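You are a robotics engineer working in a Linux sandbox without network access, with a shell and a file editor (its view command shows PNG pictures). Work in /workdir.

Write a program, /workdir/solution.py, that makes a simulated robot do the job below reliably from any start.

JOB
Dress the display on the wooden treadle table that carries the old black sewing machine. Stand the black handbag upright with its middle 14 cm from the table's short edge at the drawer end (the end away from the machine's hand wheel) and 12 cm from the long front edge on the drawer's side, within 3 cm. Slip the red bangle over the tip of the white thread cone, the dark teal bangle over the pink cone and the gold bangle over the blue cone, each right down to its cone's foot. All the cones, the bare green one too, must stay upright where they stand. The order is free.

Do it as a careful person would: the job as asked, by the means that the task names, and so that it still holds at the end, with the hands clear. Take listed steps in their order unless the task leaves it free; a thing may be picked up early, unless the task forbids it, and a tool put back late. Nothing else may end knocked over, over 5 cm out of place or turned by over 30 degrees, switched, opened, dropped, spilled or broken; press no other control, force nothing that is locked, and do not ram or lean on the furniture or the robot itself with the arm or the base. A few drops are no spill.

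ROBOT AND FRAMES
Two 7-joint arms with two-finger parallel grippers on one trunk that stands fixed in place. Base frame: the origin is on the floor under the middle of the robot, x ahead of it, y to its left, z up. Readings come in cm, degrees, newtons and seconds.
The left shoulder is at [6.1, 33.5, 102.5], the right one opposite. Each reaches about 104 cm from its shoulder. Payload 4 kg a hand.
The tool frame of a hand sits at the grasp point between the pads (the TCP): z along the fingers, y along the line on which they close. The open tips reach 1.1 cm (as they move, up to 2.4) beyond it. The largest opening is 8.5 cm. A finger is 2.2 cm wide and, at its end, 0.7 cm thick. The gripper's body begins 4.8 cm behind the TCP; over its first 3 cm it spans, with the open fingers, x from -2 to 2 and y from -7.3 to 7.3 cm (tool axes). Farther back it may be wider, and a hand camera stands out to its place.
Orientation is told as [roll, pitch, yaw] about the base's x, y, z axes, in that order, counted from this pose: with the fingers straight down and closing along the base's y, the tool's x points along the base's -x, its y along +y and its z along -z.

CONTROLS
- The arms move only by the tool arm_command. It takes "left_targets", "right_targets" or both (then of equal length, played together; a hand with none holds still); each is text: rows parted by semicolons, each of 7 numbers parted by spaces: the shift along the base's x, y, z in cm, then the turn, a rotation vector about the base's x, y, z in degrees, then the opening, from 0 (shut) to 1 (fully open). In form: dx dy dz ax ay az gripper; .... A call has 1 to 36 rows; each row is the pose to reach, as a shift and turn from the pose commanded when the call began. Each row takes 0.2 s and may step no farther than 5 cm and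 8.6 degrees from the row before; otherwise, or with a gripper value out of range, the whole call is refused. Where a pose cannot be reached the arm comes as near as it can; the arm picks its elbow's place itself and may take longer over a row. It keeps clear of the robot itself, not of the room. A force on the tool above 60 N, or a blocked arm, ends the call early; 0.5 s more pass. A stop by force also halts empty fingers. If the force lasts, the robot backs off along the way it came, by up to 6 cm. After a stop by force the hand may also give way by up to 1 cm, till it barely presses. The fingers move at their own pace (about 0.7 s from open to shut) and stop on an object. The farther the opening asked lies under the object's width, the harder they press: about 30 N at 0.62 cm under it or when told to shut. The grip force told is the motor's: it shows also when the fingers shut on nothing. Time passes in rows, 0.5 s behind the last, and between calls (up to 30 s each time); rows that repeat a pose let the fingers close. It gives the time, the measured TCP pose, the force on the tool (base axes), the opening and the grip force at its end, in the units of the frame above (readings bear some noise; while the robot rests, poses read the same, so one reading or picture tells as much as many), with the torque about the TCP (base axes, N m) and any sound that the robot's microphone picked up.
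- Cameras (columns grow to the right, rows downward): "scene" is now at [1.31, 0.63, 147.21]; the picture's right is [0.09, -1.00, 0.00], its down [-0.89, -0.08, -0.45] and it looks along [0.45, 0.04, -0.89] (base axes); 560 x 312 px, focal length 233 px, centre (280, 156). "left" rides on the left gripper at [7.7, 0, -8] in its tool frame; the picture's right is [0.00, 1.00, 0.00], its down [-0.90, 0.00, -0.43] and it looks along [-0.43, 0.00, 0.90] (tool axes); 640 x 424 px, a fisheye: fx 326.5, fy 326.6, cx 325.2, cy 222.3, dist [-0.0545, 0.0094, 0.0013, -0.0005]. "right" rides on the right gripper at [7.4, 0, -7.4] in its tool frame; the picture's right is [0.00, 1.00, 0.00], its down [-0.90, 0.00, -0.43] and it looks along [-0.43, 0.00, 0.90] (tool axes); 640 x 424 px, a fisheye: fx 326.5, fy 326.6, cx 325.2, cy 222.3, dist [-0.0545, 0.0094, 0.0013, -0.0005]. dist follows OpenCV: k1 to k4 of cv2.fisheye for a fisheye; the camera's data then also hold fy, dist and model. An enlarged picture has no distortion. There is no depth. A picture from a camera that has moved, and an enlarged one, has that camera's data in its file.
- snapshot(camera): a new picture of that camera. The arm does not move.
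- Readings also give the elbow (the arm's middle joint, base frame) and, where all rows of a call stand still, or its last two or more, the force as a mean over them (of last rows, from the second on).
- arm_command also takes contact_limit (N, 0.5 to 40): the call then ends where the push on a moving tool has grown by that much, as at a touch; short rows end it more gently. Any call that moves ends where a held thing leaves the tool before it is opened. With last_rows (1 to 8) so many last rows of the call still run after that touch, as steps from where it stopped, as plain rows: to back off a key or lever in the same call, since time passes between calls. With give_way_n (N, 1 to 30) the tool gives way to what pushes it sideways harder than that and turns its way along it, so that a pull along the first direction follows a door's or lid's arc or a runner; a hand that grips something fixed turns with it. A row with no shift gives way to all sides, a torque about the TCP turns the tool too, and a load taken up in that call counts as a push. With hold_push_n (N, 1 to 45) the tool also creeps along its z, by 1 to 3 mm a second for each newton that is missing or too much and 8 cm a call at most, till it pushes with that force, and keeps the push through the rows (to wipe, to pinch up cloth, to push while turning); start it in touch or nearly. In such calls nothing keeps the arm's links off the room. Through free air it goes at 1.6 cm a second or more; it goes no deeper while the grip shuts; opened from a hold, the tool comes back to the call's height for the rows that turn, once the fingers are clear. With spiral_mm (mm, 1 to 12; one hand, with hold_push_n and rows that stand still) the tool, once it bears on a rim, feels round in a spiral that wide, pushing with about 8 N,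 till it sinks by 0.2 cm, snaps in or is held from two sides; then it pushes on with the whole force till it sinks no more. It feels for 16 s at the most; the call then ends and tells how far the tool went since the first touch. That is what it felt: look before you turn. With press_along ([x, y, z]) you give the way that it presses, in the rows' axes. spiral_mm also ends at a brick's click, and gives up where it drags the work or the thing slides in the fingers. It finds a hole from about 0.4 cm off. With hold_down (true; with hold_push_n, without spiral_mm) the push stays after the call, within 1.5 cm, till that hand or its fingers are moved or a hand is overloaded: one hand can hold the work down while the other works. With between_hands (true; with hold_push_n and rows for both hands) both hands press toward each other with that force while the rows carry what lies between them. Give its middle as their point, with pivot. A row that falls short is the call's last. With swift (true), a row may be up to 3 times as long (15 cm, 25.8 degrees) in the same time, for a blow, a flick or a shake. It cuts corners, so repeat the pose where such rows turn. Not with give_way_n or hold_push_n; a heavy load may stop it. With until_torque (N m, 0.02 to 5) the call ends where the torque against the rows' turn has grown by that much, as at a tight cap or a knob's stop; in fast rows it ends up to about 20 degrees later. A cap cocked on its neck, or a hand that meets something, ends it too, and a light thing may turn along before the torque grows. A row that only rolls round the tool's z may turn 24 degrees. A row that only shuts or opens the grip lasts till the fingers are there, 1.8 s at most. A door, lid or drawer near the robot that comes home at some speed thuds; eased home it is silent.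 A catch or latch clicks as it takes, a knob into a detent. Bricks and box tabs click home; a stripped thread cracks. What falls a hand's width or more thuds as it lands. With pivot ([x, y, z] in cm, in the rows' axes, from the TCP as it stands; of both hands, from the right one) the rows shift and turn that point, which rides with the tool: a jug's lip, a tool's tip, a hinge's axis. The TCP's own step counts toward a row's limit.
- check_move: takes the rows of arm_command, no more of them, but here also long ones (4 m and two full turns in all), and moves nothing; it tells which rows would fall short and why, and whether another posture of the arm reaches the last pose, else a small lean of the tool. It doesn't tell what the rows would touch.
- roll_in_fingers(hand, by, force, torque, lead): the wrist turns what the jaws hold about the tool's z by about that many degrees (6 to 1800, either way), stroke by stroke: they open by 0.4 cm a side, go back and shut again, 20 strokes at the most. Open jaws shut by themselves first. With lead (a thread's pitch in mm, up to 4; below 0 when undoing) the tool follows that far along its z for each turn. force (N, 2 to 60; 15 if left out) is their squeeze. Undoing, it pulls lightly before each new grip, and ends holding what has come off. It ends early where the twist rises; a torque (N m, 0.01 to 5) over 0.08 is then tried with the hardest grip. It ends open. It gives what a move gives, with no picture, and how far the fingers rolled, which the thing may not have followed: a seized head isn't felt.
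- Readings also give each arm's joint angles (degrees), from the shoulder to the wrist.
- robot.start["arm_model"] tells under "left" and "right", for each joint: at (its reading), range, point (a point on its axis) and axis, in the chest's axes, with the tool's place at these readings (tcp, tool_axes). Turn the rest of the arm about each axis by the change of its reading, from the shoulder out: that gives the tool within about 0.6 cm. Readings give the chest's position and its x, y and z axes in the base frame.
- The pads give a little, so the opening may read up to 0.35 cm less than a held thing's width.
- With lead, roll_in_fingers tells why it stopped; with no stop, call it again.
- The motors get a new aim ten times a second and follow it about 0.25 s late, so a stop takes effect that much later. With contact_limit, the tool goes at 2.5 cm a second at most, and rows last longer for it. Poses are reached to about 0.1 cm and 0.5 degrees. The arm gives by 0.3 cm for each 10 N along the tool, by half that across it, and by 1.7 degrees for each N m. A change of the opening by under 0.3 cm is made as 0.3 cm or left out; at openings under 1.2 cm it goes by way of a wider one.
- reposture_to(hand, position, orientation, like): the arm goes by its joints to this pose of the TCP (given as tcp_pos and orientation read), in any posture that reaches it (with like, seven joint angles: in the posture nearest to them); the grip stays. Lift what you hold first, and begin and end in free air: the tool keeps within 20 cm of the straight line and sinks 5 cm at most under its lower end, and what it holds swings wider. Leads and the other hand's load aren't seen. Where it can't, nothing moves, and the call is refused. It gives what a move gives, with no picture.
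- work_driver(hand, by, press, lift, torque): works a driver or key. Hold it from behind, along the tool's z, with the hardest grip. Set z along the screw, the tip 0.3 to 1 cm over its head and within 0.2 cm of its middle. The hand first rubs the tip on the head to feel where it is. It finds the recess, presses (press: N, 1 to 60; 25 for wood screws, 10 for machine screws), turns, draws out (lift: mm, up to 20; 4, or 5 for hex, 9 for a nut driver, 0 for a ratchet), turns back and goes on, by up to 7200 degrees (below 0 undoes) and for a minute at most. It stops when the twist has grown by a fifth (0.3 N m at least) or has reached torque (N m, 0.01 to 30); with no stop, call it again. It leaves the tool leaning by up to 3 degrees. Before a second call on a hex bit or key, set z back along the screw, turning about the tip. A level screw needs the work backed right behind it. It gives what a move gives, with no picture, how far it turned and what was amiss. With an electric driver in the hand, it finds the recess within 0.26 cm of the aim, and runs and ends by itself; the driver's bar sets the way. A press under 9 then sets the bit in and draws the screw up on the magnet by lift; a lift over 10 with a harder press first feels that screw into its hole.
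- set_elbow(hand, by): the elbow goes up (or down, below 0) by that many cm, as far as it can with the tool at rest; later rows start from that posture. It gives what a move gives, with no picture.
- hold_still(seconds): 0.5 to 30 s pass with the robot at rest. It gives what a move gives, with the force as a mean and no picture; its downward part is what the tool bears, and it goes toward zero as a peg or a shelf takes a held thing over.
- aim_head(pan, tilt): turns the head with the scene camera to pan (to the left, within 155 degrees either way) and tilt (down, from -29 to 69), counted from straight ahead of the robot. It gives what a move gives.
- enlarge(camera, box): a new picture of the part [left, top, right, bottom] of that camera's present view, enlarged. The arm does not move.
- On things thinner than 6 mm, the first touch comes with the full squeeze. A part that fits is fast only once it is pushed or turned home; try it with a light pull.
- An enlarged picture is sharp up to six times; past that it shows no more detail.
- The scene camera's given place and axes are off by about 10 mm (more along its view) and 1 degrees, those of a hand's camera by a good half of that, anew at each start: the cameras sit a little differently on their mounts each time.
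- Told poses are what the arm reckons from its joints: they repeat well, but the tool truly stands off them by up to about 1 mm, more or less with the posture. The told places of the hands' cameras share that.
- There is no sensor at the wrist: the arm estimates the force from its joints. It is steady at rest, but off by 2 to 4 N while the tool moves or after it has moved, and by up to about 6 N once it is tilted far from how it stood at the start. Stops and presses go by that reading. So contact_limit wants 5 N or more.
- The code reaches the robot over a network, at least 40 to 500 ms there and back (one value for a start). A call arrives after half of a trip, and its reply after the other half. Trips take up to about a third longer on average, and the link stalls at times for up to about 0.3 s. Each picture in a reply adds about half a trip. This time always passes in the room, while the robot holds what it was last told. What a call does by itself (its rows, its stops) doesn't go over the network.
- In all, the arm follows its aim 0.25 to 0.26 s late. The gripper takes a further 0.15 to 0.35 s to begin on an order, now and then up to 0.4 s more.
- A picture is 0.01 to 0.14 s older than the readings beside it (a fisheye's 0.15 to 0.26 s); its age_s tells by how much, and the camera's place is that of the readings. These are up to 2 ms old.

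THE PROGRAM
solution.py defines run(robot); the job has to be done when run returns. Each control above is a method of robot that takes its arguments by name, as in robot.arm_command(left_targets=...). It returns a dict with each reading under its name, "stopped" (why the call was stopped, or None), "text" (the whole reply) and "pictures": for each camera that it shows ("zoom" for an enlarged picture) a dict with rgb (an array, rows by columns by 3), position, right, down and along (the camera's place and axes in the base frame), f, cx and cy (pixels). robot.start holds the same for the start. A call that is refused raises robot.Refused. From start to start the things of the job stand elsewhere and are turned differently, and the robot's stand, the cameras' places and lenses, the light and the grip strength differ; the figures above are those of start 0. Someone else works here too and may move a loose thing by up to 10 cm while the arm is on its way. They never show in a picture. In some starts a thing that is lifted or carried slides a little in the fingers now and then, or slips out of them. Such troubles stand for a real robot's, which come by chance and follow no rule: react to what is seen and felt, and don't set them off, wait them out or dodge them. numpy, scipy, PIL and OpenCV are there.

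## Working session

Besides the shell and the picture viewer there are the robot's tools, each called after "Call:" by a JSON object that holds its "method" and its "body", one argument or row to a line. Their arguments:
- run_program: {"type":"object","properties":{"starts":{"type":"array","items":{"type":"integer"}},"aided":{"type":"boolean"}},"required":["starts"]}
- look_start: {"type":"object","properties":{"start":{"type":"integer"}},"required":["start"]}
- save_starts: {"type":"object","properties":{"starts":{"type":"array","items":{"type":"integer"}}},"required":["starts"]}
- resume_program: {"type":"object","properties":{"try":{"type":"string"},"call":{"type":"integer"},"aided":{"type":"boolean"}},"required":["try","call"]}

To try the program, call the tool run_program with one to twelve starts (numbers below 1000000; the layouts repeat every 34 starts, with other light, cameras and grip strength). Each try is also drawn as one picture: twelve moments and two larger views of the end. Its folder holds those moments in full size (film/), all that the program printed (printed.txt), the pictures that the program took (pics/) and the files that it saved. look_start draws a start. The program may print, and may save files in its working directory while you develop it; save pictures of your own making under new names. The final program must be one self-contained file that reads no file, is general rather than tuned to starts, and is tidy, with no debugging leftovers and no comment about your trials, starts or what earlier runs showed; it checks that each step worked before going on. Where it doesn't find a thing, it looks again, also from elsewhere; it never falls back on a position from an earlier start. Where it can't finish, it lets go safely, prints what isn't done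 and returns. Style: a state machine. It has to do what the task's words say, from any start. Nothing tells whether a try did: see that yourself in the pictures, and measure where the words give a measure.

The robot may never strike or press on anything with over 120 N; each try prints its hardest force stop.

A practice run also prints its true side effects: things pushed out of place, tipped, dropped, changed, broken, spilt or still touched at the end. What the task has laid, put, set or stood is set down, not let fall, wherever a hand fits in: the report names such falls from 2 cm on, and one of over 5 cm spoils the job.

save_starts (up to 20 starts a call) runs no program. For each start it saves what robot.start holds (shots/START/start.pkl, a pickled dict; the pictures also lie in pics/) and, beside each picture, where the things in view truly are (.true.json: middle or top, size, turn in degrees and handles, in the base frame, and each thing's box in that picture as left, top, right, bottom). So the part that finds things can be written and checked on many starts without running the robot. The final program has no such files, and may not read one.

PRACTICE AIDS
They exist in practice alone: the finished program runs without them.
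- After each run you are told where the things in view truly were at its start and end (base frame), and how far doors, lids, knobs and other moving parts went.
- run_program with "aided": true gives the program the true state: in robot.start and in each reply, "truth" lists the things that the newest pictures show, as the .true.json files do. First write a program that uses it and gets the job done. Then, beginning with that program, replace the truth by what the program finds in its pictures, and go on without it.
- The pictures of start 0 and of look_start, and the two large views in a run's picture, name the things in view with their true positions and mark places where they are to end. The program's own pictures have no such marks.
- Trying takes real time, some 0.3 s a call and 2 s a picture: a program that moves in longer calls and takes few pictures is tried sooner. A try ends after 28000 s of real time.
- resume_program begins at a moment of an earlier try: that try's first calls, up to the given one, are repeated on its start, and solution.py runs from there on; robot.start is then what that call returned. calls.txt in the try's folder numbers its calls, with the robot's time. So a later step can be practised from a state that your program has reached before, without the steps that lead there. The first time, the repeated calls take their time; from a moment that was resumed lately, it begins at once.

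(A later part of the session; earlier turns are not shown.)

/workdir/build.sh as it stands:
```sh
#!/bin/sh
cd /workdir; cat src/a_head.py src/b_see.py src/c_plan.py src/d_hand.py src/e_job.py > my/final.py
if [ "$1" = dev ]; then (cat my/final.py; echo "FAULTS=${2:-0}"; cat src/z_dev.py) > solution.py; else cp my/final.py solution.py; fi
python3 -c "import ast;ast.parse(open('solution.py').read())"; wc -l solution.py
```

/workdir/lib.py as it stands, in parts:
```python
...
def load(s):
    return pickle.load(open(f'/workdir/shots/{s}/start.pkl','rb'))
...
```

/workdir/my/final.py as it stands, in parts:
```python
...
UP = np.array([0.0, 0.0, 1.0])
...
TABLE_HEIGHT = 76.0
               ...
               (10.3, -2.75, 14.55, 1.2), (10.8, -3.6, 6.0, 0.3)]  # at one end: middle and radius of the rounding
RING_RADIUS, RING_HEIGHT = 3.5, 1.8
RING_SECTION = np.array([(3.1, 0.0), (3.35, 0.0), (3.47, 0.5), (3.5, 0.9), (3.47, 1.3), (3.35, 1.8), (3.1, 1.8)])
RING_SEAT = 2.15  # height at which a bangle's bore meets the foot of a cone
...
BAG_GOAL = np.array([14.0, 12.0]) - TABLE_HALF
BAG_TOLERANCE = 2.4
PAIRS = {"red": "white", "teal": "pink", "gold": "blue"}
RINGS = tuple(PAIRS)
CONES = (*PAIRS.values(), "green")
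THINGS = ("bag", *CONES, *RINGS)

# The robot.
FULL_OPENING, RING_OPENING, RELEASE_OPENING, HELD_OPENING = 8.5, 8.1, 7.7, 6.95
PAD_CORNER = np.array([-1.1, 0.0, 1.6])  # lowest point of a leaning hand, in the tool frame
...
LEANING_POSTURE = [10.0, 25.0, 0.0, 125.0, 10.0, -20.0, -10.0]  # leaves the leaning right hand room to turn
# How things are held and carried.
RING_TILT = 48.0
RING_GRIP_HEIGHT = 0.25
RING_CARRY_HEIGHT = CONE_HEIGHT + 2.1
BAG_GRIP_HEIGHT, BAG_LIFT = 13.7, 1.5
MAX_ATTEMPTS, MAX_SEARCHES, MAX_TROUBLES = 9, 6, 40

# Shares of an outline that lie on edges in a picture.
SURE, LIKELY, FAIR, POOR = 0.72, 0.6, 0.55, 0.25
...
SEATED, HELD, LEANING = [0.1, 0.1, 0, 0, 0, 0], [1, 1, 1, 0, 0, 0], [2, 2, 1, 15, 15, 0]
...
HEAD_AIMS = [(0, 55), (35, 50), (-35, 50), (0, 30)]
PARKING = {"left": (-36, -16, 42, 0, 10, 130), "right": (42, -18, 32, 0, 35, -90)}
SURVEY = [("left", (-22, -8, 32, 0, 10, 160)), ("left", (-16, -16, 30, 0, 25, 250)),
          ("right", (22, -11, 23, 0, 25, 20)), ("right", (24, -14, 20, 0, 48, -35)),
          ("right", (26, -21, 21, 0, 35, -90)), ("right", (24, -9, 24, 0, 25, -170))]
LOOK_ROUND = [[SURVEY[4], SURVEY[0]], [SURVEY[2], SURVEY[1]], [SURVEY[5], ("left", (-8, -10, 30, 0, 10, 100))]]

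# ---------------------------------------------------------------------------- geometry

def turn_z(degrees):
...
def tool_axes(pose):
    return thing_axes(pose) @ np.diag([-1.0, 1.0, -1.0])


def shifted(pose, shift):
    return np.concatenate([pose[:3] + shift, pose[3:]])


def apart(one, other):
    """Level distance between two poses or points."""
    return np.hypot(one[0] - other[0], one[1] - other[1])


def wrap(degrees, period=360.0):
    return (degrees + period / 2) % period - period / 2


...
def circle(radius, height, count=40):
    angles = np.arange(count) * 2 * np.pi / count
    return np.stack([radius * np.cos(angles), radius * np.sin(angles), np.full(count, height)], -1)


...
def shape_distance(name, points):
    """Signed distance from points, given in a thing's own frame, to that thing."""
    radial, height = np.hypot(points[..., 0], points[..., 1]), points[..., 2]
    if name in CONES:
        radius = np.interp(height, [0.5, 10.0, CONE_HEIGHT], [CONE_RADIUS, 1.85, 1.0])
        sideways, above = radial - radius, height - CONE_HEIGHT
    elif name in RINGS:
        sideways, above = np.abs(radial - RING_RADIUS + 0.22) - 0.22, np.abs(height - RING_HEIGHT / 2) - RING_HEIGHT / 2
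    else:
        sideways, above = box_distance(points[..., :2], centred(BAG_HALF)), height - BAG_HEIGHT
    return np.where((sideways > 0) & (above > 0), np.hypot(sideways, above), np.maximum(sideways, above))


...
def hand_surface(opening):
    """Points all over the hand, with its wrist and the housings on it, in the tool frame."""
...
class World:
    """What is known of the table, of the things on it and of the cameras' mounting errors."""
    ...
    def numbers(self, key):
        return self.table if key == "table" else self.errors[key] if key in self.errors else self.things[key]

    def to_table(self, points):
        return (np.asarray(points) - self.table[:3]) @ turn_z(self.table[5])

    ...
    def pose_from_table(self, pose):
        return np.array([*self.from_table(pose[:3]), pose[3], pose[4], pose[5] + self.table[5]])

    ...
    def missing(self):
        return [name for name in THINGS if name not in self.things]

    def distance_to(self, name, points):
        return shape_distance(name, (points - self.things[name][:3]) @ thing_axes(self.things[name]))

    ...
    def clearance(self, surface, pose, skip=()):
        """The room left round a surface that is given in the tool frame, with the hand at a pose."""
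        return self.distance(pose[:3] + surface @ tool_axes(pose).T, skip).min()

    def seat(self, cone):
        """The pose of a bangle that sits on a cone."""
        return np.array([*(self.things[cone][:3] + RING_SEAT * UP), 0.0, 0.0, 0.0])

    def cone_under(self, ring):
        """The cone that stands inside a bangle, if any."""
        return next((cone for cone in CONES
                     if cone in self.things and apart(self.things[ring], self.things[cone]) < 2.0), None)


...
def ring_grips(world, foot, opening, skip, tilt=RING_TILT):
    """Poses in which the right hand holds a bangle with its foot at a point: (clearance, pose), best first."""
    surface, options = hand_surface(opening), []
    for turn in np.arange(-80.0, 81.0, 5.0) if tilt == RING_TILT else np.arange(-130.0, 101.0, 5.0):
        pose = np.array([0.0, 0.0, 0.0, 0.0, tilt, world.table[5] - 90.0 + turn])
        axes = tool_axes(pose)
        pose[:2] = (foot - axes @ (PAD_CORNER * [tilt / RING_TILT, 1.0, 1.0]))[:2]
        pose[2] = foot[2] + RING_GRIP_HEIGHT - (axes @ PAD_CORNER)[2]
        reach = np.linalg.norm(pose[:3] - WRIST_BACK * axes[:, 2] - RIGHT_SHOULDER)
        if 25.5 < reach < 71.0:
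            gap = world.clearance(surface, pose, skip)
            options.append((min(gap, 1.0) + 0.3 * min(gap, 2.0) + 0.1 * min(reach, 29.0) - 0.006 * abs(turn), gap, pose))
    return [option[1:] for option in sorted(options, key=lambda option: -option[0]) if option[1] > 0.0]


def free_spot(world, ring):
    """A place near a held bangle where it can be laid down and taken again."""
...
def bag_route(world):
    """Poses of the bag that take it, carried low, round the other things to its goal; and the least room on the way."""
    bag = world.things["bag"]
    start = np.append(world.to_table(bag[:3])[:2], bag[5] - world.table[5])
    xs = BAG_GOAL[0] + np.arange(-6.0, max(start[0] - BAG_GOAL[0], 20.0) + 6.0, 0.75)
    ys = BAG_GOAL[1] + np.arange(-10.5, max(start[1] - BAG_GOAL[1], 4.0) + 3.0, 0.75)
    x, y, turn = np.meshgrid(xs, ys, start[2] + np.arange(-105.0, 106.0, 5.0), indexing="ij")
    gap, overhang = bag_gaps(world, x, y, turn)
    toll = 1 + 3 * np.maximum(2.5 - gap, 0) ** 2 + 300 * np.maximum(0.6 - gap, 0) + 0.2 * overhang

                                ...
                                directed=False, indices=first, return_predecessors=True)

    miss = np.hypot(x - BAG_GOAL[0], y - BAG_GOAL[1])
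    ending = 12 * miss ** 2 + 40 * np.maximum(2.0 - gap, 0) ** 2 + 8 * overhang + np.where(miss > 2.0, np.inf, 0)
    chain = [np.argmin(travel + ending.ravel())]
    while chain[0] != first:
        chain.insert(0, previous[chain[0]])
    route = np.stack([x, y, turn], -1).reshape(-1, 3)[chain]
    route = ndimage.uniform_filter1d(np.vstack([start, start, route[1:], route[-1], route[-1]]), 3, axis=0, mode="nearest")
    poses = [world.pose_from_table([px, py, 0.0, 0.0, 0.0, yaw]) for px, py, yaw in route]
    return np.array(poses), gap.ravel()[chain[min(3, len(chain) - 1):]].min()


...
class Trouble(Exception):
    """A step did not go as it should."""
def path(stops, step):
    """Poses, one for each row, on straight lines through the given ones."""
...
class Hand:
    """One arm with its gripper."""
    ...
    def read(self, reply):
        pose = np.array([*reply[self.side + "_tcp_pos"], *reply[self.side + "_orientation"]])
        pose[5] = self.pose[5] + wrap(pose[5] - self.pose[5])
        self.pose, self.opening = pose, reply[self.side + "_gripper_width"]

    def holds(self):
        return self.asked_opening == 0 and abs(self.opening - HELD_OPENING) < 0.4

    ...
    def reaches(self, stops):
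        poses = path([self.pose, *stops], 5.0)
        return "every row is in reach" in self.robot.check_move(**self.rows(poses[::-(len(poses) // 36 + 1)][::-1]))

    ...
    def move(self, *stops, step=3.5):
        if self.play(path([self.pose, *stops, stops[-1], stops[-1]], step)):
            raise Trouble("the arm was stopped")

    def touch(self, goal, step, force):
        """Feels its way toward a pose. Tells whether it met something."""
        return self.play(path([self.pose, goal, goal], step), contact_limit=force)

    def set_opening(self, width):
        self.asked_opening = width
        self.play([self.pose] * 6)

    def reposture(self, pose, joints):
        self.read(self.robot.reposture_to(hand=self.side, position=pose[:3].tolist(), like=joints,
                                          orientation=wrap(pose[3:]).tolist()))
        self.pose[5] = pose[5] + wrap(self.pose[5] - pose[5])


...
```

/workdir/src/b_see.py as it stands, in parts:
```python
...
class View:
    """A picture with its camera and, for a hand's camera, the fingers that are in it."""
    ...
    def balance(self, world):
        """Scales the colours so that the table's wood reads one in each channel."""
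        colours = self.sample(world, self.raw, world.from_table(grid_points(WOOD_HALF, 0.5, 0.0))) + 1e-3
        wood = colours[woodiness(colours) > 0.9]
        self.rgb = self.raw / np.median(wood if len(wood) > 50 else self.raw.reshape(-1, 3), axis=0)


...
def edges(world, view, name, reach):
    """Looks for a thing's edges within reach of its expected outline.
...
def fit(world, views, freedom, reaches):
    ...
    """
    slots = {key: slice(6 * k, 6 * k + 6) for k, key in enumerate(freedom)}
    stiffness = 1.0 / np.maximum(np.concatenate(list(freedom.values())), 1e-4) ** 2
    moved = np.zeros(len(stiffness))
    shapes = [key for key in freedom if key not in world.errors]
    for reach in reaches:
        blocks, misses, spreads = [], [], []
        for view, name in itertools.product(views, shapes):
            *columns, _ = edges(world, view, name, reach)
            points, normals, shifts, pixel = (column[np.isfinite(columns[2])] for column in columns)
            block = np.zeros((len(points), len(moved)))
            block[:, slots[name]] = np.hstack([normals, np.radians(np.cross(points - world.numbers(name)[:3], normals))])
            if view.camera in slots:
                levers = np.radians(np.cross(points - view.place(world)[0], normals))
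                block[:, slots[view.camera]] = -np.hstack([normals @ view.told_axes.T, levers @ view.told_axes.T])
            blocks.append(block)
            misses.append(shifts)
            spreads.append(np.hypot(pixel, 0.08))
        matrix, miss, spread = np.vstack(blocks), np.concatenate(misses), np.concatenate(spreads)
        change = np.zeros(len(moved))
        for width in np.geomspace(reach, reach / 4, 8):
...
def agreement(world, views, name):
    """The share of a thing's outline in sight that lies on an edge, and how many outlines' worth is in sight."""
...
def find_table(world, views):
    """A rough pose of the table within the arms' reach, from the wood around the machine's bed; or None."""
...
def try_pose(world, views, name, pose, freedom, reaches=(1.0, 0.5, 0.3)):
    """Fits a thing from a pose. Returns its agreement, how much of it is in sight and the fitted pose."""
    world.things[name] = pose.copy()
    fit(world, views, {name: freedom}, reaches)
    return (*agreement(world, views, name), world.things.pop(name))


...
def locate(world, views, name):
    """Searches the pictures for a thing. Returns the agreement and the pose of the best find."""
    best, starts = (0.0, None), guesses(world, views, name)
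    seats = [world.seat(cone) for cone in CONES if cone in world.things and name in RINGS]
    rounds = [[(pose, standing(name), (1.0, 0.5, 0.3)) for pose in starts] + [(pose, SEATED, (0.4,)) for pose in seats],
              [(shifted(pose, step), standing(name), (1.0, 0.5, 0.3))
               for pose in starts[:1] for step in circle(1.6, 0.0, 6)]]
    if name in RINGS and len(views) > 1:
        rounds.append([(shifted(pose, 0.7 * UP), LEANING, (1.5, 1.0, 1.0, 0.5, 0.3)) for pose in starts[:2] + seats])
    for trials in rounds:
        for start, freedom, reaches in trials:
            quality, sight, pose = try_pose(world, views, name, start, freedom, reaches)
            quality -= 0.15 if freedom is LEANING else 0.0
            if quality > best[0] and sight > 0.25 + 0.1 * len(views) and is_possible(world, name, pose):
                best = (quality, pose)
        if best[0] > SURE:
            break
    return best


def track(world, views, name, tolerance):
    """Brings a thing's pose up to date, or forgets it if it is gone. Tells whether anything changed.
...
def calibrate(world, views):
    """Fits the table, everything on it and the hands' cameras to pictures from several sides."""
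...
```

```bash
cd /workdir && cp -r src my/src_before_tidy && cat > src/e_job.py <<'E'


# ---------------------------------------------------------------------------- the job

class Dresser:
    """The state machine. Each state does one step, checks it and returns the next state.

    glance -> survey -> choose -> ... -> let_go -> withdraw -> choose -> ... -> look_round -> finish
    the bag:   reach_bag -> carry_bag -> lower_load
    a bangle:  reach_ring -> lift_ring -> carry_ring -> thread_ring (or lay_ring_aside -> lower_load)
    """

    def __init__(self, robot):
        self.robot, self.world = robot, World()
        self.left, self.right = Hand(robot, "left"), Hand(robot, "right")
        self.hands = {"left": self.left, "right": self.right}
        pictures = robot.start["pictures"]
        self.first_views = [View(side, pictures[side], hand) for side, hand in self.hands.items()]
        self.head_views = [View("scene", pictures["scene"])]
        self.task, self.hand = None, self.right
        self.load = None  # the held thing's place in the tool frame and its turn against the hand
        self.route = None  # the bag's way to its goal
        self.needs_regrip = False  # the bangle is not held level in a leaning hand
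        self.set_down = set()  # bangles that were lowered onto their seats by hand
        self.attempts = dict.fromkeys(TASKS, 0)
        self.searches = 0
        self.checked = False  # the whole table was looked over since the last task

    def run(self):
        state = self.glance
        while state is not None:
            try:
                state = state()
            except (Trouble, self.robot.Refused) as trouble:
                print(f"{title(self.task) if self.task else 'looking'}: {trouble}")
                state = self.after_trouble(state)
        left_over = [f"the {title(task)} is not in its place" for task in TASKS if not self.is_done(task)]
        left_over += [f"the {title(name)} is not found" for name in self.world.missing()]
        print("Not done: " + "; ".join(left_over) + "." if left_over else "The display is dressed.")

    def after_trouble(self, state):
        """The state that leads safely out of one that went wrong."""
        if state in (self.turn_head, self.finish):
            return None
        if state == self.withdraw:
            return self.choose
        if state == self.lower_load or not self.hand.holds():
            return self.let_go
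        if state == self.lay_ring_aside or self.task == "bag":
            return self.lower_load
        return self.lay_ring_aside

    # ------------------------------------------------------------------------ helpers

    def is_done(self, task):
        world = self.world
        if task not in world.things:
            return False
        if task == "bag":
            return apart(world.to_table(world.things[task][:3]), BAG_GOAL) < BAG_TOLERANCE
        return task in self.set_down and world.cone_under(task) == PAIRS[task]

    def can_try(self, task):
        found = task in self.world.things and PAIRS.get(task, task) in self.world.things
        return found and self.attempts[task] < MAX_ATTEMPTS and not self.is_done(task)

    def urgency(self, task):
        """Orders the work: the bag, then the cone that leaves the hand the least room; what keeps failing waits."""
        room = -1.0
        if task != "bag":
            room = max((gap for gap, _ in self.seat_grips(task)), default=np.inf)
        return self.attempts[task] // 3, room

    def seat_grips(self, ring):
        return ring_grips(self.world, self.world.seat(PAIRS[ring])[:3], RELEASE_OPENING, [ring, PAIRS[ring]])

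    def bag_grip(self):
        bag, table = self.world.things["bag"], self.world.table
        yaw = table[5] + 180.0 + wrap(bag[5] - table[5], 180.0)
        return np.array([*bag[:2], table[2] + BAG_GRIP_HEIGHT, 0.0, 0.0, yaw])

    def grasp(self):
        self.hand.set_opening(0)
        if not self.hand.holds():
            raise Trouble("the fingers missed it")
        self.note_load(self.world.things[self.task])

    def note_load(self, pose):
        offset = (pose - self.hand.pose)[:3] @ tool_axes(self.hand.pose)
        self.load = (offset * [1.0, 0.0, 1.0], pose[5] - self.hand.pose[5])  # the pads centre it

    def held_pose(self):
        offset, turn = self.load
        yaw = self.hand.pose[5] + turn if self.task == "bag" else 0.0
        return np.array([*(self.hand.pose[:3] + tool_axes(self.hand.pose) @ offset), 0.0, 0.0, yaw])

    def view(self, hand):
        view = View(hand.side, self.robot.snapshot(camera=hand.side)["pictures"][hand.side], hand)
        view.balance(self.world)
        return view

    def look(self, tolerance=0.0):
        """Looks at what is near the working hand. Tells whether anything has moved or is gone.

        The thing in work keeps its known pose unless it is seen farther from it than the tolerance.
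        """
        world, views, task = self.world, [self.view(self.hand)], self.task
        before, changed = world.things.get(task), False
        if self.load is not None:
            quality, _, pose = try_pose(world, views, task, self.held_pose(), HELD, (1.2, 0.6, 0.3))
            if quality > FAIR:
                self.note_load(pose)
            world.things[task] = self.held_pose()
        elif task is not None and track(world, views, task, tolerance):
            changed = before is None or task not in world.things or apart(before, world.things[task]) > 0.6
        below = np.append(self.hand.pose[:2], TABLE_HEIGHT)
        for name in THINGS:
            if name != task and (name not in world.things or world.distance_to(name, below) < 25.0):
                changed |= track(world, views, name, 1.5 if name == "bag" else 0.7)
        return changed

    def way_to(self, hand, goal):
        """The stops of the lowest way to a pose that keeps clear of everything."""
        surface, skip = hand_surface(max(hand.opening, hand.asked_opening)), []
        if self.load is not None and hand is self.hand:
            surface = np.vstack([surface, self.load[0] + circle(RING_RADIUS, 0.0) @ tool_axes(hand.pose)])
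            skip = [self.task]
        margin = min(1.5, *(self.world.clearance(surface, pose, skip) - 0.2 for pose in (hand.pose, goal)))
        for height in (0.0, 20.0, 26.0, 32.0):
            stops = [shifted(pose, max(height - self.world.height(pose), 0.0) * UP) for pose in (hand.pose, goal)]
            if all(self.world.clearance(surface, pose, skip) > margin for pose in path(stops, 2.5)):
                break
        return [*stops, goal] if height else [goal]

    def visit(self, hand, place):
        """Takes an empty hand as near as it gets to a pose in the table's frame."""
        goal = self.world.pose_from_table(place)
        if np.linalg.norm(goal - hand.pose) > 5.0:
            try:
                hand.move(*self.way_to(hand, goal))
            except (Trouble, self.robot.Refused) as trouble:
                print(f"{hand.side} hand, on its way: {trouble}")

    def views_from(self, places):
        views = []
        for side, place in places:
            self.visit(self.hands[side], place)
            views.append(self.view(self.hands[side]))
        return views

    def go_above(self, grips, height):
        """Takes the right hand to a height above the best grip that it can reach, and returns that grip."""
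        for _, grip in grips[:8]:
            stops = self.way_to(self.right, shifted(grip, height * UP))
            if self.right.reaches([*stops, grip]):
                self.right.move(*stops, step=3.5 if self.load is None else 1.5)
                return grip
        if grips and self.load is None:
            self.visit(self.right, PARKING["right"])
            self.right.reposture(self.right.pose, LEANING_POSTURE)
        raise Trouble("no grip is in reach" if grips else "there is no room for the hand")

    def raise_ring(self):
        rise = max(RING_CARRY_HEIGHT - self.world.height(self.held_pose()), 0.0)
        self.right.move(shifted(self.right.pose, rise * UP), step=1.5)

    # ------------------------------------------------------------------------ states: looking

    def glance(self):
        """Finds the table roughly in the wide pictures."""
        self.world = World()
        self.world.table = find_table(self.world, self.first_views + self.head_views)
        return self.turn_head if self.world.table is None else self.survey

    def turn_head(self):
        """Takes one more wide picture, with the head aimed elsewhere."""
        if len(self.head_views) > len(HEAD_AIMS):
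            raise Trouble("the table is not found")
        pan, tilt = HEAD_AIMS[len(self.head_views) - 1]
        self.robot.aim_head(pan=pan, tilt=tilt)
        self.head_views.append(View("scene", self.robot.snapshot(camera="scene")["pictures"]["scene"]))
        return self.glance

    def survey(self):
        """Measures the table and the things on it with both hands' cameras."""
        for view in self.first_views:
            view.balance(self.world)
        views = self.first_views + self.views_from(SURVEY)
        calibrate(self.world, views)
        return self.choose if agreement(self.world, views, "table")[0] > FAIR else self.turn_head

    def look_round(self):
        """Looks over the table from both sides, and from more places while something is missing."""
        self.task, self.checked, views = None, True, []
        for places in LOOK_ROUND:
            views += self.views_from(places)
            for name in THINGS:
                track(self.world, views, name, 0.7)
            if not self.world.missing():
                return self.choose
        self.searches += 1
        return self.choose

    def choose(self):
        """Picks the next task and clears the other hand away; looks round first if in doubt or at the end."""
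        tasks = [task for task in TASKS if self.can_try(task)]
        worth_a_search = self.world.missing() and self.searches < MAX_SEARCHES
        if not self.checked and (worth_a_search or not tasks):
            return self.look_round
        if not tasks:
            return self.finish
        self.task, self.checked = min(tasks, key=self.urgency), False
        self.attempts[self.task] += 1
        self.hand, other = (self.left, self.right) if self.task == "bag" else (self.right, self.left)
        self.visit(other, PARKING[other.side])
        return self.reach_bag if self.task == "bag" else self.reach_ring

    # ------------------------------------------------------------------------ states: the bag

    def reach_bag(self):
        """Brings the open fingers down on both sides of the bag's top, looking twice on the way."""
        hand = self.left
        hand.asked_opening = FULL_OPENING
        for height, tolerance in ((12.0, 0.0), (6.5, 1.5)):
            hand.move(*self.way_to(hand, shifted(self.bag_grip(), height * UP)))
            if self.look(tolerance):
                return self.withdraw
        self.route, room = bag_route(self.world)
        if room < 0.3:
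            raise Trouble("its way is blocked")
        hand.move(shifted(self.bag_grip(), 4.0 * UP), step=1.5)
        if hand.touch(self.bag_grip(), 0.5, 8):
            raise Trouble("the fingers met something")
        return self.carry_bag

    def carry_bag(self):
        """Grips the bag and carries it along its route, just above the table."""
        self.grasp()
        lifted = shifted(self.left.pose, BAG_LIFT * UP)
        self.left.move(lifted, step=0.5)
        self.left.move(*(lifted + self.route - self.route[0]), step=1.5)
        return self.lower_load

    # ------------------------------------------------------------------------ states: a bangle

    def reach_ring(self):
        """Brings the open fingers down on both sides of the bangle, looking twice on the way."""
        world, hand, ring = self.world, self.right, self.task
        self.set_down.discard(ring)
        aim = world.things[ring].copy()
        for tilt in (RING_TILT, *NARROW_TILTS):
            grips = ring_grips(world, aim[:3], RING_OPENING, [ring, world.cone_under(ring)], tilt)
            if grips:
                break
        self.needs_regrip = tilt != RING_TILT or np.hypot(*aim[3:5]) > 8.0
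        hand.asked_opening = RING_OPENING
        planned = self.go_above(grips, 14.0)

        def above_grip(height):
            return shifted(planned, [*(world.things[ring] - aim)[:2], height])

        if self.look():
            return self.withdraw
        hand.move(above_grip(12.0), above_grip(3.0), step=2.0)
        if self.look():
            return self.withdraw
        if hand.touch(above_grip(0.0), 0.5, 8):
            raise Trouble("the fingers met something")
        return self.lift_ring

    def lift_ring(self):
        """Grips the bangle and lifts it above the tips of the cones, unless it is on its own cone already."""
        self.grasp()
        if self.world.cone_under(self.task) == PAIRS[self.task] and not self.needs_regrip:
            self.right.move(shifted(self.right.pose, 1.5 * UP), step=0.5)
            return self.thread_ring
        self.raise_ring()
        self.look()
        return self.carry_ring

    def carry_ring(self):
        """Takes the bangle over its cone, till a look shows the two in line and the grip still good."""
        world, ring, cone = self.world, self.task, PAIRS[self.task]
        for _ in range(3):
            sag = (tool_axes(self.right.pose) @ (PAD_CORNER - self.load[0]))[2] - RING_GRIP_HEIGHT
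            if self.needs_regrip or sag > 1.0 or cone not in world.things:
                break
            grips = self.seat_grips(ring)
            if grips and apart(world.things[ring], world.things[cone]) < 0.8:
                return self.thread_ring
            self.go_above(grips, RING_CARRY_HEIGHT - RING_SEAT + max(sag, 0.0))
            self.look()
        return self.lay_ring_aside

    def thread_ring(self):
        """Lowers the bangle round its cone till it sits, and looks whether that is at the foot."""
        world, hand, ring, cone = self.world, self.right, self.task, PAIRS[self.task]
        for _ in range(2):
            goal = shifted(hand.pose, (world.seat(cone) - self.held_pose())[:3])
            hand.move(shifted(goal, (hand.pose[2] - goal[2]) * UP), step=1.0)
            if hand.pose[2] < goal[2] + 1.0 or not hand.touch(shifted(goal, UP), 0.5, 6):
                hand.touch(shifted(goal, -0.8 * UP), 0.2, 5)
            self.look()
            if world.cone_under(ring) != cone:
                raise Trouble("the cone is not inside it")
            if world.height(world.things[ring]) < RING_SEAT + 0.6:
                self.set_down.add(ring)
                return self.let_go
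        raise Trouble("it did not go down to the foot")

    def lay_ring_aside(self):
        """Takes the bangle over a free spot of the table, where it can be gripped anew."""
        world, hand, ring = self.world, self.right, self.task
        self.raise_ring()
        world.things[ring] = self.held_pose()
        tilt = min((RING_TILT, *NARROW_TILTS), key=lambda tilt: abs(tilt - hand.pose[4]))
        grip = self.go_above(ring_grips(world, free_spot(world, ring), RING_OPENING, [ring], tilt),
                             RING_CARRY_HEIGHT + 1.0)
        hand.move(shifted(grip, 5.0 * UP), step=1.5)
        return self.lower_load

    # ------------------------------------------------------------------------ states: letting go

    def lower_load(self):
        """Lowers what the hand holds till it stands on something."""
        hand = self.hand
        if self.task == "bag":
            drop = self.world.height(hand.pose) - BAG_GRIP_HEIGHT + 0.6
        else:
            drop = self.world.height(hand.pose[:3] + tool_axes(hand.pose) @ PAD_CORNER) - 0.15
        hand.touch(shifted(hand.pose, -drop * UP), 0.3, 5)
        return self.let_go

    def let_go(self):
        """Opens the fingers, and notes where to expect what they held."""
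        world, task = self.world, self.task
        if self.load is not None:
            world.things[task], self.load = self.held_pose(), None
            world.things[task][2] = world.table[2]
            if task in RINGS and world.cone_under(task):
                world.things[task] = world.seat(world.cone_under(task))
        if self.hand.asked_opening == 0:
            self.hand.set_opening(FULL_OPENING if task == "bag" else RELEASE_OPENING)
        return self.withdraw

    def withdraw(self):
        """Lifts the hand straight up and looks at what it leaves behind."""
        rise = max(CLEAR_HEIGHT[self.hand.side] - self.world.height(self.hand.pose), 0.0)
        self.hand.move(shifted(self.hand.pose, rise * UP), step=2.0)
        self.look()
        return self.choose

    def finish(self):
        """Takes both hands clear of the display."""
        for side, hand in self.hands.items():
            self.visit(hand, PARKING[side])
        return None


def run(robot):
    Dresser(robot).run()
E
python3 - <<'E'
p='src/a_head.py'; s=open(p).read()
s=s.replace('''THINGS = ("bag", *CONES, *RINGS)
''','''THINGS = ("bag", *CONES, *RINGS)
TASKS = ("bag", *RINGS)
MAX_ATTEMPTS, MAX_SEARCHES = 9, 6
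''')
s=s.replace('''MAX_ATTEMPTS, MAX_SEARCHES, MAX_TROUBLES = 9, 6, 40
''','''CLEAR_HEIGHT = {"left": 29.0, "right": 18.0}
''')
s=s.replace('''RING_TILT = 48.0
''','''RING_TILT = 48.0
NARROW_TILTS = (30.0, 15.0, 0.0)  # to fetch a bangle from where the leaning hand does not fit
''')
s=s.replace('''# ---------------------------------------------------------------------------- geometry
''','''def title(name):
    return "handbag" if name == "bag" else f"{name} bangle" if name in RINGS else f"{name} cone"


# ---------------------------------------------------------------------------- geometry
''')
s=s.replace('''        sideways, above = np.abs(radial - RING_RADIUS + 0.22) - 0.22, np.abs(height - RING_HEIGHT / 2) - RING_HEIGHT / 2
''','''        sideways = np.abs(radial - RING_RADIUS + RING_WALL / 2) - RING_WALL / 2
        above = np.abs(height - RING_HEIGHT / 2) - RING_HEIGHT / 2
''')
s=s.replace("RING_RADIUS, RING_HEIGHT = 3.5, 1.8","RING_RADIUS, RING_HEIGHT, RING_WALL = 3.5, 1.8, 0.44")
open(p,'w').write(s)
p='src/b_see.py'; s=open(p).read()
s=s.replace('''        rounds.append([(shifted(pose, 0.7 * UP), LEANING, (1.5, 1.0, 1.0, 0.5, 0.3)) for pose in starts[:2] + seats])
''','''        raised = [shifted(pose, 0.7 * UP) for pose in starts[:2]]
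        raised += [shifted(pose, height * UP) for pose in seats for height in (1.2, 3.6, 6.0)]
        rounds.append([(pose, LEANING, (1.5, 1.0, 1.0, 0.5, 0.3)) for pose in raised])
''')
s=s.replace('''            block[:, slots[name]] = np.hstack([normals, np.radians(np.cross(points - world.numbers(name)[:3], normals))])
''','''            levers = np.radians(np.cross(points - world.numbers(name)[:3], normals))
            block[:, slots[name]] = np.hstack([normals, levers])
''')
s=s.replace('''            *columns, _ = edges(world, view, name, reach)
            points, normals, shifts, pixel = (column[np.isfinite(columns[2])] for column in columns)
''','''            points, normals, shifts, pixel, _ = edges(world, view, name, reach)
            points, normals, shifts, pixel = (part[np.isfinite(shifts)] for part in (points, normals, shifts, pixel))
''')
open(p,'w').write(s)
p='src/c_plan.py'; s=open(p).read()
s=s.replace('''            options.append((min(gap, 1.0) + 0.3 * min(gap, 2.0) + 0.1 * min(reach, 29.0) - 0.006 * abs(turn), gap, pose))
    return [option[1:] for option in sorted(options, key=lambda option: -option[0]) if option[1] > 0.0]
''','''            merit = min(gap, 1.0) + 0.3 * min(gap, 2.0) + 0.1 * min(reach, 29.0) - 0.006 * abs(turn)
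            options.append((merit, gap, pose))
    return [(gap, pose) for _, gap, pose in sorted(options, key=lambda option: -option[0]) if gap > 0.0]
''')
s=s.replace('''    """Poses of the bag that take it, carried low, round the other things to its goal; and the least room on the way."""''','''    """Poses that take the bag, carried low, round the other things to its goal; and the least room on the way."""''')
s=s.replace('''    route = ndimage.uniform_filter1d(np.vstack([start, start, route[1:], route[-1], route[-1]]), 3, axis=0, mode="nearest")
''','''    route = np.vstack([start, start, route[1:], route[-1], route[-1]])
    route = ndimage.uniform_filter1d(route, 3, axis=0, mode="nearest")
''')
open(p,'w').write(s)
E
./build.sh dev 4; awk 'length>120{print FILENAME": "FNR": "length}' my/final.py; python3 -m pyflakes my/final.py 2>&1 | head; sed -n 1,75p my/final.py
```

```text
1184 solution.py
python3.13: No module named pyflakes
"""Dresses the display on the treadle table: the handbag to its place, three bangles onto their cones.

The left hand carries the bag just above the table. The right hand takes each bangle across its
outside, leaning so far that the cone passes in front of the palm, and lowers it till it sits.
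Everything is found by fitting known shapes to the pictures; the same fit calibrates the cameras.

Lengths are in cm and angles in degrees. A pose is (x, y, z, roll, pitch, yaw), of a thing's foot or
of a hand's TCP. The table's frame has its origin in the middle of the top, x toward the hand wheel's
end and y toward the back.
"""
import itertools

import cv2
import numpy as np
from scipy import ndimage, sparse
from scipy.sparse.csgraph import dijkstra
from scipy.spatial import ConvexHull
from scipy.spatial.transform import Rotation

UP = np.array([0.0, 0.0, 1.0])

# Shapes of the things.
TABLE_HEIGHT = 76.0
TABLE_HALF = np.array([38.0, 22.0])
WOOD_HALF = np.array([37.3, 21.2])
BAG_HALF, BAG_HEIGHT = np.array([11.75, 3.5]), 15.5
BAG_CORNERS = [(9.85, -1.6, 1.8, 1.8), (9.85, 1.6, 1.8, 1.8), (9.85, 1.6, 13.85, 1.8),  # the body's and the flap's,
               (10.3, -2.75, 14.55, 1.2), (10.8, -3.6, 6.0, 0.3)]  # at one end: middle and radius of the rounding
RING_RADIUS, RING_HEIGHT, RING_WALL = 3.5, 1.8, 0.44
RING_SECTION = np.array([(3.1, 0.0), (3.35, 0.0), (3.47, 0.5), (3.5, 0.9), (3.47, 1.3), (3.35, 1.8), (3.1, 1.8)])
RING_SEAT = 2.15  # height at which a bangle's bore meets the foot of a cone
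CONE_RADIUS, CONE_HEIGHT = 3.2, 11.5
MACHINE = np.array([[(-16.5, 22.8), (2.5, 20.5), (-5.0, 1.6)],  # bed, body and hand wheel, in the table's frame
                    [(-16.5, 20.0), (6.0, 16.0), (-5.0, 20.0)],
                    [(20.0, 29.0), (4.3, 18.7), (-5.0, 20.5)]])

# The job.
BAG_GOAL = np.array([14.0, 12.0]) - TABLE_HALF
BAG_TOLERANCE = 2.4
PAIRS = {"red": "white", "teal": "pink", "gold": "blue"}
RINGS = tuple(PAIRS)
CONES = (*PAIRS.values(), "green")
THINGS = ("bag", *CONES, *RINGS)
TASKS = ("bag", *RINGS)
MAX_ATTEMPTS, MAX_SEARCHES = 9, 6

# The robot.
FULL_OPENING, RING_OPENING, RELEASE_OPENING, HELD_OPENING = 8.5, 8.1, 7.7, 6.95
PAD_CORNER = np.array([-1.1, 0.0, 1.6])  # lowest point of a leaning hand, in the tool frame
RIGHT_SHOULDER = np.array([6.1, -33.5, 102.5])
WRIST_BACK = 31.0
LEANING_POSTURE = [10.0, 25.0, 0.0, 125.0, 10.0, -20.0, -10.0]  # leaves the leaning right hand room to turn

# How things are held and carried.
RING_TILT = 48.0
NARROW_TILTS = (30.0, 15.0, 0.0)  # to fetch a bangle from where the leaning hand does not fit
RING_GRIP_HEIGHT = 0.25
RING_CARRY_HEIGHT = CONE_HEIGHT + 2.1
BAG_GRIP_HEIGHT, BAG_LIFT = 13.7, 1.5
CLEAR_HEIGHT = {"left": 29.0, "right": 18.0}

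# Shares of an outline that lie on edges in a picture.
SURE, LIKELY, FAIR, POOR = 0.72, 0.6, 0.55, 0.25

# How far a fit may change the six numbers of a bangle's pose.
SEATED, HELD, LEANING = [0.1, 0.1, 0, 0, 0, 0], [1, 1, 1, 0, 0, 0], [2, 2, 1, 15, 15, 0]

# Where to look from: the head's pan and tilt, and poses of the hands in the table's frame.
HEAD_AIMS = [(0, 55), (35, 50), (-35, 50), (0, 30)]
PARKING = {"left": (-36, -16, 42, 0, 10, 130), "right": (42, -18, 32, 0, 35, -90)}
SURVEY = [("left", (-22, -8, 32, 0, 10, 160)), ("left", (-16, -16, 30, 0, 25, 250)),
          ("right", (22, -11, 23, 0, 25, 20)), ("right", (24, -14, 20, 0, 48, -35)),
          ("right", (26, -21, 21, 0, 35, -90)), ("right", (24, -9, 24, 0, 25, -170))]
LOOK_ROUND = [[SURVEY[4], SURVEY[0]], [SURVEY[2], SURVEY[1]], [SURVEY[5], ("left", (-8, -10, 30, 0, 10, 100))]]
```

```bash
cd /workdir && sed -i 's/        if state == self.lower_load or not self.hand.holds():/        if state == self.lower_load or self.load is None or not self.hand.holds():/' src/e_job.py && ./build.sh dev 4
```

```text
1184 solution.py
```

Call:
{"method": "run_program", "body": {
  "starts": [150,157,145,169,137,158],
  "aided": true
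}}

```text
start 150: the program ran to its end; ended at 278 s after 163 calls; force stops 0; side effects: bangle tipped; picture: runs/018_start150/film.png
truly, at the start (base frame, cm): quilted handbag middle [51.6, 12.4, 83.7], turned -68.0 degrees; bangle middle [54.9, -5.7, 76.9], turned -90.0 degrees; thread cone middle [65.5, 0.3, 81.7], turned -90.0 degrees; bangle middle [58.2, -14.6, 76.9], turned -90.0 degrees; thread cone middle [68.7, -8.6, 81.7], turned 63.0 degrees; bangle middle [61.4, -23.6, 76.9], turned -90.0 degrees; thread cone middle [72.6, -17.6, 81.7], turned 176.0 degrees; thread cone middle [40.6, 33.7, 81.7], turned -168.0 degrees
truly, at the end (base frame, cm): quilted handbag middle [48.7, 32.1, 83.7], turned -103.0 degrees; treadle table top top [65.5, 13.5, 76.0], turned -70.0 degrees; bangle middle [65.5, 0.4, 79.0], turned -60.0 degrees; thread cone middle [65.5, 0.4, 81.7], turned -90.0 degrees; bangle middle [68.7, -8.6, 79.0], turned -132.0 degrees; thread cone middle [68.7, -8.6, 81.7], turned 63.0 degrees; bangle middle [72.6, -17.6, 79.2], turned -70.0 degrees; thread cone middle [72.6, -17.6, 81.7], turned 176.0 degrees; thread cone middle [40.6, 33.7, 81.7], turned -168.0 degrees; old sewing machine hand wheel middle [83.9, -3.4, 89.2], turned to -0.0 degrees (shut 0.0, open 360.0)
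truly, parts that move: treadle table drawer slides from 0 (shut) to 225 (open) mm: 0 at the start, 0 to 0 on the way, 0 at the end; old sewing machine hand wheel turns from 0 (shut) to 360 (open) degrees: -0 at the start, -0 to -0 on the way, -0 at the end; treadle table flywheel turns from 0 (shut) to 360 (open) degrees: -0 at the start, -0 to -0 on the way, -0 at the end
handbag: it slipped out of the fingers
teal bangle: it slipped out of the fingers
teal bangle: it slipped out of the fingers
teal bangle: it slipped out of the fingers
red bangle: it slipped out of the fingers
The display is dressed.
time 278.2 attempts [2, 2, 4, 1] cpu 36 forearm 19.3

start 157: the program ran to its end; ended at 427 s after 182 calls; force stops 0; side effects: bangle tipped; picture: runs/018_start157/film.png
truly, at the start (base frame, cm): quilted handbag middle [47.6, 8.5, 83.7], turned -68.0 degrees; treadle table top top [60.5, 8.5, 76.0], turned -70.0 degrees; bangle middle [49.9, -10.9, 76.9], turned -90.0 degrees; thread cone middle [60.5, -4.9, 81.7], turned -90.0 degrees; bangle middle [53.2, -19.8, 76.9], turned -90.0 degrees; thread cone middle [64.2, -14.4, 81.7], turned -68.0 degrees; bangle middle [56.4, -28.7, 76.9], turned -90.0 degrees; thread cone middle [66.6, -24.0, 81.7], turned -86.0 degrees; thread cone middle [48.1, 33.7, 81.7], turned -174.0 degrees
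truly, at the end (base frame, cm): quilted handbag middle [42.0, 27.4, 83.7], turned -53.0 degrees; treadle table top top [60.5, 8.5, 76.0], turned -70.0 degrees; bangle middle [56.0, -6.0, 79.5], turned -77.0 degrees; thread cone middle [60.6, -4.9, 81.7], turned -90.0 degrees; bangle middle [64.2, -14.4, 79.2], turned -42.0 degrees; thread cone middle [64.3, -14.4, 81.7], turned -67.0 degrees; bangle middle [66.5, -23.9, 79.2], turned -52.0 degrees; thread cone middle [66.5, -24.0, 81.7], turned -86.0 degrees; thread cone middle [48.1, 33.7, 81.7], turned -174.0 degrees; old sewing machine hand wheel middle [78.9, -8.4, 89.2], turned to -0.0 degrees (shut 0.0, open 360.0)
truly, parts that move: treadle table drawer slides from 0 (shut) to 225 (open) mm: 0 at the start, 0 to 0 on the way, 0 at the end; old sewing machine hand wheel turns from 0 (shut) to 360 (open) degrees: -0 at the start, -0 to -0 on the way, -0 at the end; treadle table flywheel turns from 0 (shut) to 360 (open) degrees: -0 at the start, -0 to -0 on the way, -0 at the end
handbag: it slipped out of the fingers
teal bangle: it slipped out of the fingers
red bangle: it slipped out of the fingers
red bangle: it slipped out of the fingers
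gold bangle: it slipped out of the fingers
right hand, on its way: the arm fell short
right hand, on its way: the arm fell short
Not done: the red bangle is not in its place; the red bangle is not found.
time 426.7 attempts [3, 2, 2, 2] cpu 61 forearm 21.7

start 145: the program ran to its end; ended at 469 s after 234 calls; force stops 0; side effects: bangle tipped; bangle tipped; picture: runs/018_start145/film.png
truly, at the start (base frame, cm): quilted handbag middle [46.1, 6.5, 83.7], turned -68.0 degrees; treadle table top top [60.5, 3.5, 76.0], turned -70.0 degrees; bangle middle [49.9, -12.8, 76.9], turned -90.0 degrees; thread cone middle [61.2, -9.7, 81.7], turned 27.0 degrees; bangle middle [53.2, -21.7, 76.9], turned -90.0 degrees; thread cone middle [64.1, -20.0, 81.7], turned 177.0 degrees; bangle middle [54.8, -30.6, 76.9], turned -94.0 degrees; thread cone middle [65.8, -29.1, 81.7], turned 130.0 degrees; thread cone middle [58.0, 33.3, 81.7], turned 173.0 degrees; old sewing machine hand wheel middle [78.9, -13.4, 89.2], turned to -0.0 degrees (shut 0.0, open 360.0)
truly, at the end (base frame, cm): quilted handbag middle [42.8, 22.6, 83.7], turned -69.0 degrees; treadle table top top [60.5, 3.5, 76.0], turned -70.0 degrees; bangle middle [47.6, -15.9, 79.5], turned -68.0 degrees; thread cone middle [61.2, -9.7, 81.7], turned 27.0 degrees; bangle middle [64.3, -19.7, 79.1], turned -165.0 degrees; thread cone middle [64.2, -19.7, 81.7], turned 178.0 degrees; bangle middle [65.9, -28.6, 79.0], turned -80.0 degrees; thread cone middle [65.9, -28.6, 81.7], turned 130.0 degrees; thread cone middle [58.0, 33.3, 81.7], turned 173.0 degrees; old sewing machine hand wheel middle [78.9, -13.4, 89.2], turned to -0.0 degrees (shut 0.0, open 360.0)
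truly, parts that move: old sewing machine hand wheel turns from 0 (shut) to 360 (open) degrees: -0 at the start, -0 to -0 on the way, -0 at the end; treadle table drawer slides from 0 (shut) to 225 (open) mm: 0 at the start, 0 to 0 on the way, 0 at the end; treadle table flywheel turns from 0 (shut) to 360 (open) degrees: -0 at the start, -0 to -0 on the way, -0 at the end
right hand, on its way: the arm fell short
right hand, on its way: the arm fell short
right hand, on its way: the arm fell short
right hand, on its way: the arm fell short
right hand, on its way: the arm fell short
handbag: it slipped out of the fingers
right hand, on its way: the arm fell short
right hand, on its way: the arm fell short
teal bangle: no grip is in reach
teal bangle: it slipped out of the fingers
red bangle: it slipped out of the fingers
right hand, on its way: the arm fell short
gold bangle: it slipped out of the fingers
right hand, on its way: the arm fell short
right hand, on its way: the arm fell short
gold bangle: it slipped out of the fingers
right hand, on its way: the arm fell short
Not done: the red bangle is not in its place; the red bangle is not found.
time 468.7 attempts [2, 2, 3, 4] cpu 104 forearm 22.2

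start 169: the program ran to its end; ended at 272 s after 154 calls; force stops 0; side effects: none; picture: runs/018_start169/film.png
truly, at the start (base frame, cm): quilted handbag middle [48.9, 14.1, 83.7], turned -68.0 degrees; bangle middle [54.4, -4.6, 76.9], turned 88.0 degrees; thread cone middle [64.0, 0.7, 81.7], turned 21.0 degrees; bangle middle [54.8, -13.1, 76.9], turned -90.0 degrees; thread cone middle [67.7, -9.0, 81.7], turned 107.0 degrees; bangle middle [58.0, -22.0, 76.9], turned -90.0 degrees; thread cone middle [69.6, -18.9, 81.7], turned -90.0 degrees; thread cone middle [49.9, 32.9, 81.7], turned 161.0 degrees
truly, at the end (base frame, cm): quilted handbag middle [41.3, 32.0, 83.7], turned -85.0 degrees; treadle table top top [60.5, 13.5, 76.0], turned -70.0 degrees; bangle middle [64.0, 0.7, 79.1], turned 84.0 degrees; thread cone middle [64.0, 0.7, 81.7], turned 21.0 degrees; bangle middle [67.7, -9.0, 79.1], turned -162.0 degrees; thread cone middle [67.8, -9.1, 81.7], turned 107.0 degrees; bangle middle [69.6, -18.9, 79.2], turned -70.0 degrees; thread cone middle [69.6, -18.9, 81.7], turned -90.0 degrees; thread cone middle [49.9, 32.9, 81.7], turned 161.0 degrees; old sewing machine hand wheel middle [78.9, -3.4, 89.2], turned to -0.0 degrees (shut 0.0, open 360.0)
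truly, parts that move: treadle table drawer slides from 0 (shut) to 225 (open) mm: 0 at the start, 0 to 0 on the way, 0 at the end; old sewing machine hand wheel turns from 0 (shut) to 360 (open) degrees: -0 at the start, -0 to -0 on the way, -0 at the end; treadle table flywheel turns from 0 (shut) to 360 (open) degrees: -0 at the start, -0 to -0 on the way, -0 at the end
handbag: it slipped out of the fingers
teal bangle: it slipped out of the fingers
teal bangle: it slipped out of the fingers
red bangle: it slipped out of the fingers
red bangle: it slipped out of the fingers
The display is dressed.
time 272.0 attempts [2, 3, 3, 1] cpu 30 forearm 21.2

start 137: the program ran to its end; ended at 418 s after 237 calls; force stops 0; side effects: none; picture: runs/018_start137/film.png
truly, at the start (base frame, cm): quilted handbag middle [50.5, 15.2, 83.7], turned -68.0 degrees; treadle table top top [65.5, 13.5, 76.0], turned -70.0 degrees; bangle middle [52.7, -4.2, 76.9], turned -90.0 degrees; thread cone middle [63.3, 1.8, 81.7], turned -90.0 degrees; bangle middle [56.0, -13.1, 76.9], turned -90.0 degrees; thread cone middle [65.5, -9.3, 81.7], turned -33.0 degrees; bangle middle [59.2, -22.0, 76.9], turned -90.0 degrees; thread cone middle [71.6, -19.3, 81.7], turned -106.0 degrees; thread cone middle [44.1, 39.7, 81.7], turned -174.0 degrees
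truly, at the end (base frame, cm): quilted handbag middle [48.1, 32.0, 83.7], turned -155.0 degrees; treadle table top top [65.5, 13.5, 76.0], turned -70.0 degrees; bangle middle [63.3, 1.9, 79.2], turned -98.0 degrees; thread cone middle [63.4, 1.9, 81.7], turned -90.0 degrees; bangle middle [65.4, -9.3, 79.2], turned -13.0 degrees; thread cone middle [65.3, -9.4, 81.7], turned -32.0 degrees; bangle middle [71.6, -19.3, 79.1], turned -79.0 degrees; thread cone middle [71.6, -19.3, 81.7], turned -106.0 degrees; thread cone middle [44.1, 39.7, 81.7], turned -174.0 degrees; old sewing machine hand wheel middle [83.9, -3.4, 89.2], turned to -0.0 degrees (shut 0.0, open 360.0)
truly, parts that move: treadle table drawer slides from 0 (shut) to 225 (open) mm: 0 at the start, 0 to 0 on the way, 0 at the end; old sewing machine hand wheel turns from 0 (shut) to 360 (open) degrees: -0 at the start, -0 to -0 on the way, -0 at the end; treadle table flywheel turns from 0 (shut) to 360 (open) degrees: -0 at the start, -0 to -0 on the way, -0 at the end
handbag: it slipped out of the fingers
teal bangle: it slipped out of the fingers
teal bangle: the fingers met something
teal bangle: the fingers met something
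gold bangle: it slipped out of the fingers
teal bangle: it slipped out of the fingers
teal bangle: it slipped out of the fingers
red bangle: it slipped out of the fingers
The display is dressed.
time 418.4 attempts [2, 5, 7, 4] cpu 66 forearm 19.9

start 158: the program ran to its end; ended at 256 s after 156 calls; force stops 0; side effects: none; picture: runs/018_start158/film.png
truly, at the start (base frame, cm): quilted handbag middle [52.6, 15.2, 83.7], turned -68.0 degrees; bangle middle [54.9, -4.2, 76.9], turned -90.0 degrees; thread cone middle [65.5, 1.8, 81.7], turned -90.0 degrees; bangle middle [58.2, -13.1, 76.9], turned -90.0 degrees; thread cone middle [69.4, -9.2, 81.7], turned 14.0 degrees; bangle middle [61.4, -22.1, 76.9], turned -90.0 degrees; thread cone middle [71.5, -19.4, 81.7], turned -50.0 degrees; thread cone middle [42.8, 37.3, 81.7], turned -28.0 degrees
truly, at the end (base frame, cm): quilted handbag middle [48.7, 31.2, 83.7], turned -133.0 degrees; treadle table top top [65.5, 13.5, 76.0], turned -70.0 degrees; bangle middle [65.5, 1.9, 79.1], turned -80.0 degrees; thread cone middle [65.6, 1.9, 81.7], turned -90.0 degrees; bangle middle [69.4, -9.1, 79.1], turned -166.0 degrees; thread cone middle [69.5, -9.1, 81.7], turned 14.0 degrees; bangle middle [71.5, -19.4, 79.1], turned -90.0 degrees; thread cone middle [71.5, -19.4, 81.7], turned -50.0 degrees; thread cone middle [42.8, 37.3, 81.7], turned -28.0 degrees; old sewing machine hand wheel middle [83.9, -3.4, 89.2], turned to -0.0 degrees (shut 0.0, open 360.0)
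truly, parts that move: treadle table drawer slides from 0 (shut) to 225 (open) mm: 0 at the start, 0 to 0 on the way, 0 at the end; old sewing machine hand wheel turns from 0 (shut) to 360 (open) degrees: -0 at the start, -0 to -0 on the way, -0 at the end; treadle table flywheel turns from 0 (shut) to 360 (open) degrees: -0 at the start, -0 to -0 on the way, -0 at the end
handbag: it slipped out of the fingers
teal bangle: it slipped out of the fingers
teal bangle: it slipped out of the fingers
teal bangle: it slipped out of the fingers
red bangle: it slipped out of the fingers
The display is dressed.
time 255.7 attempts [2, 2, 4, 1] cpu 30 forearm 21.8
```

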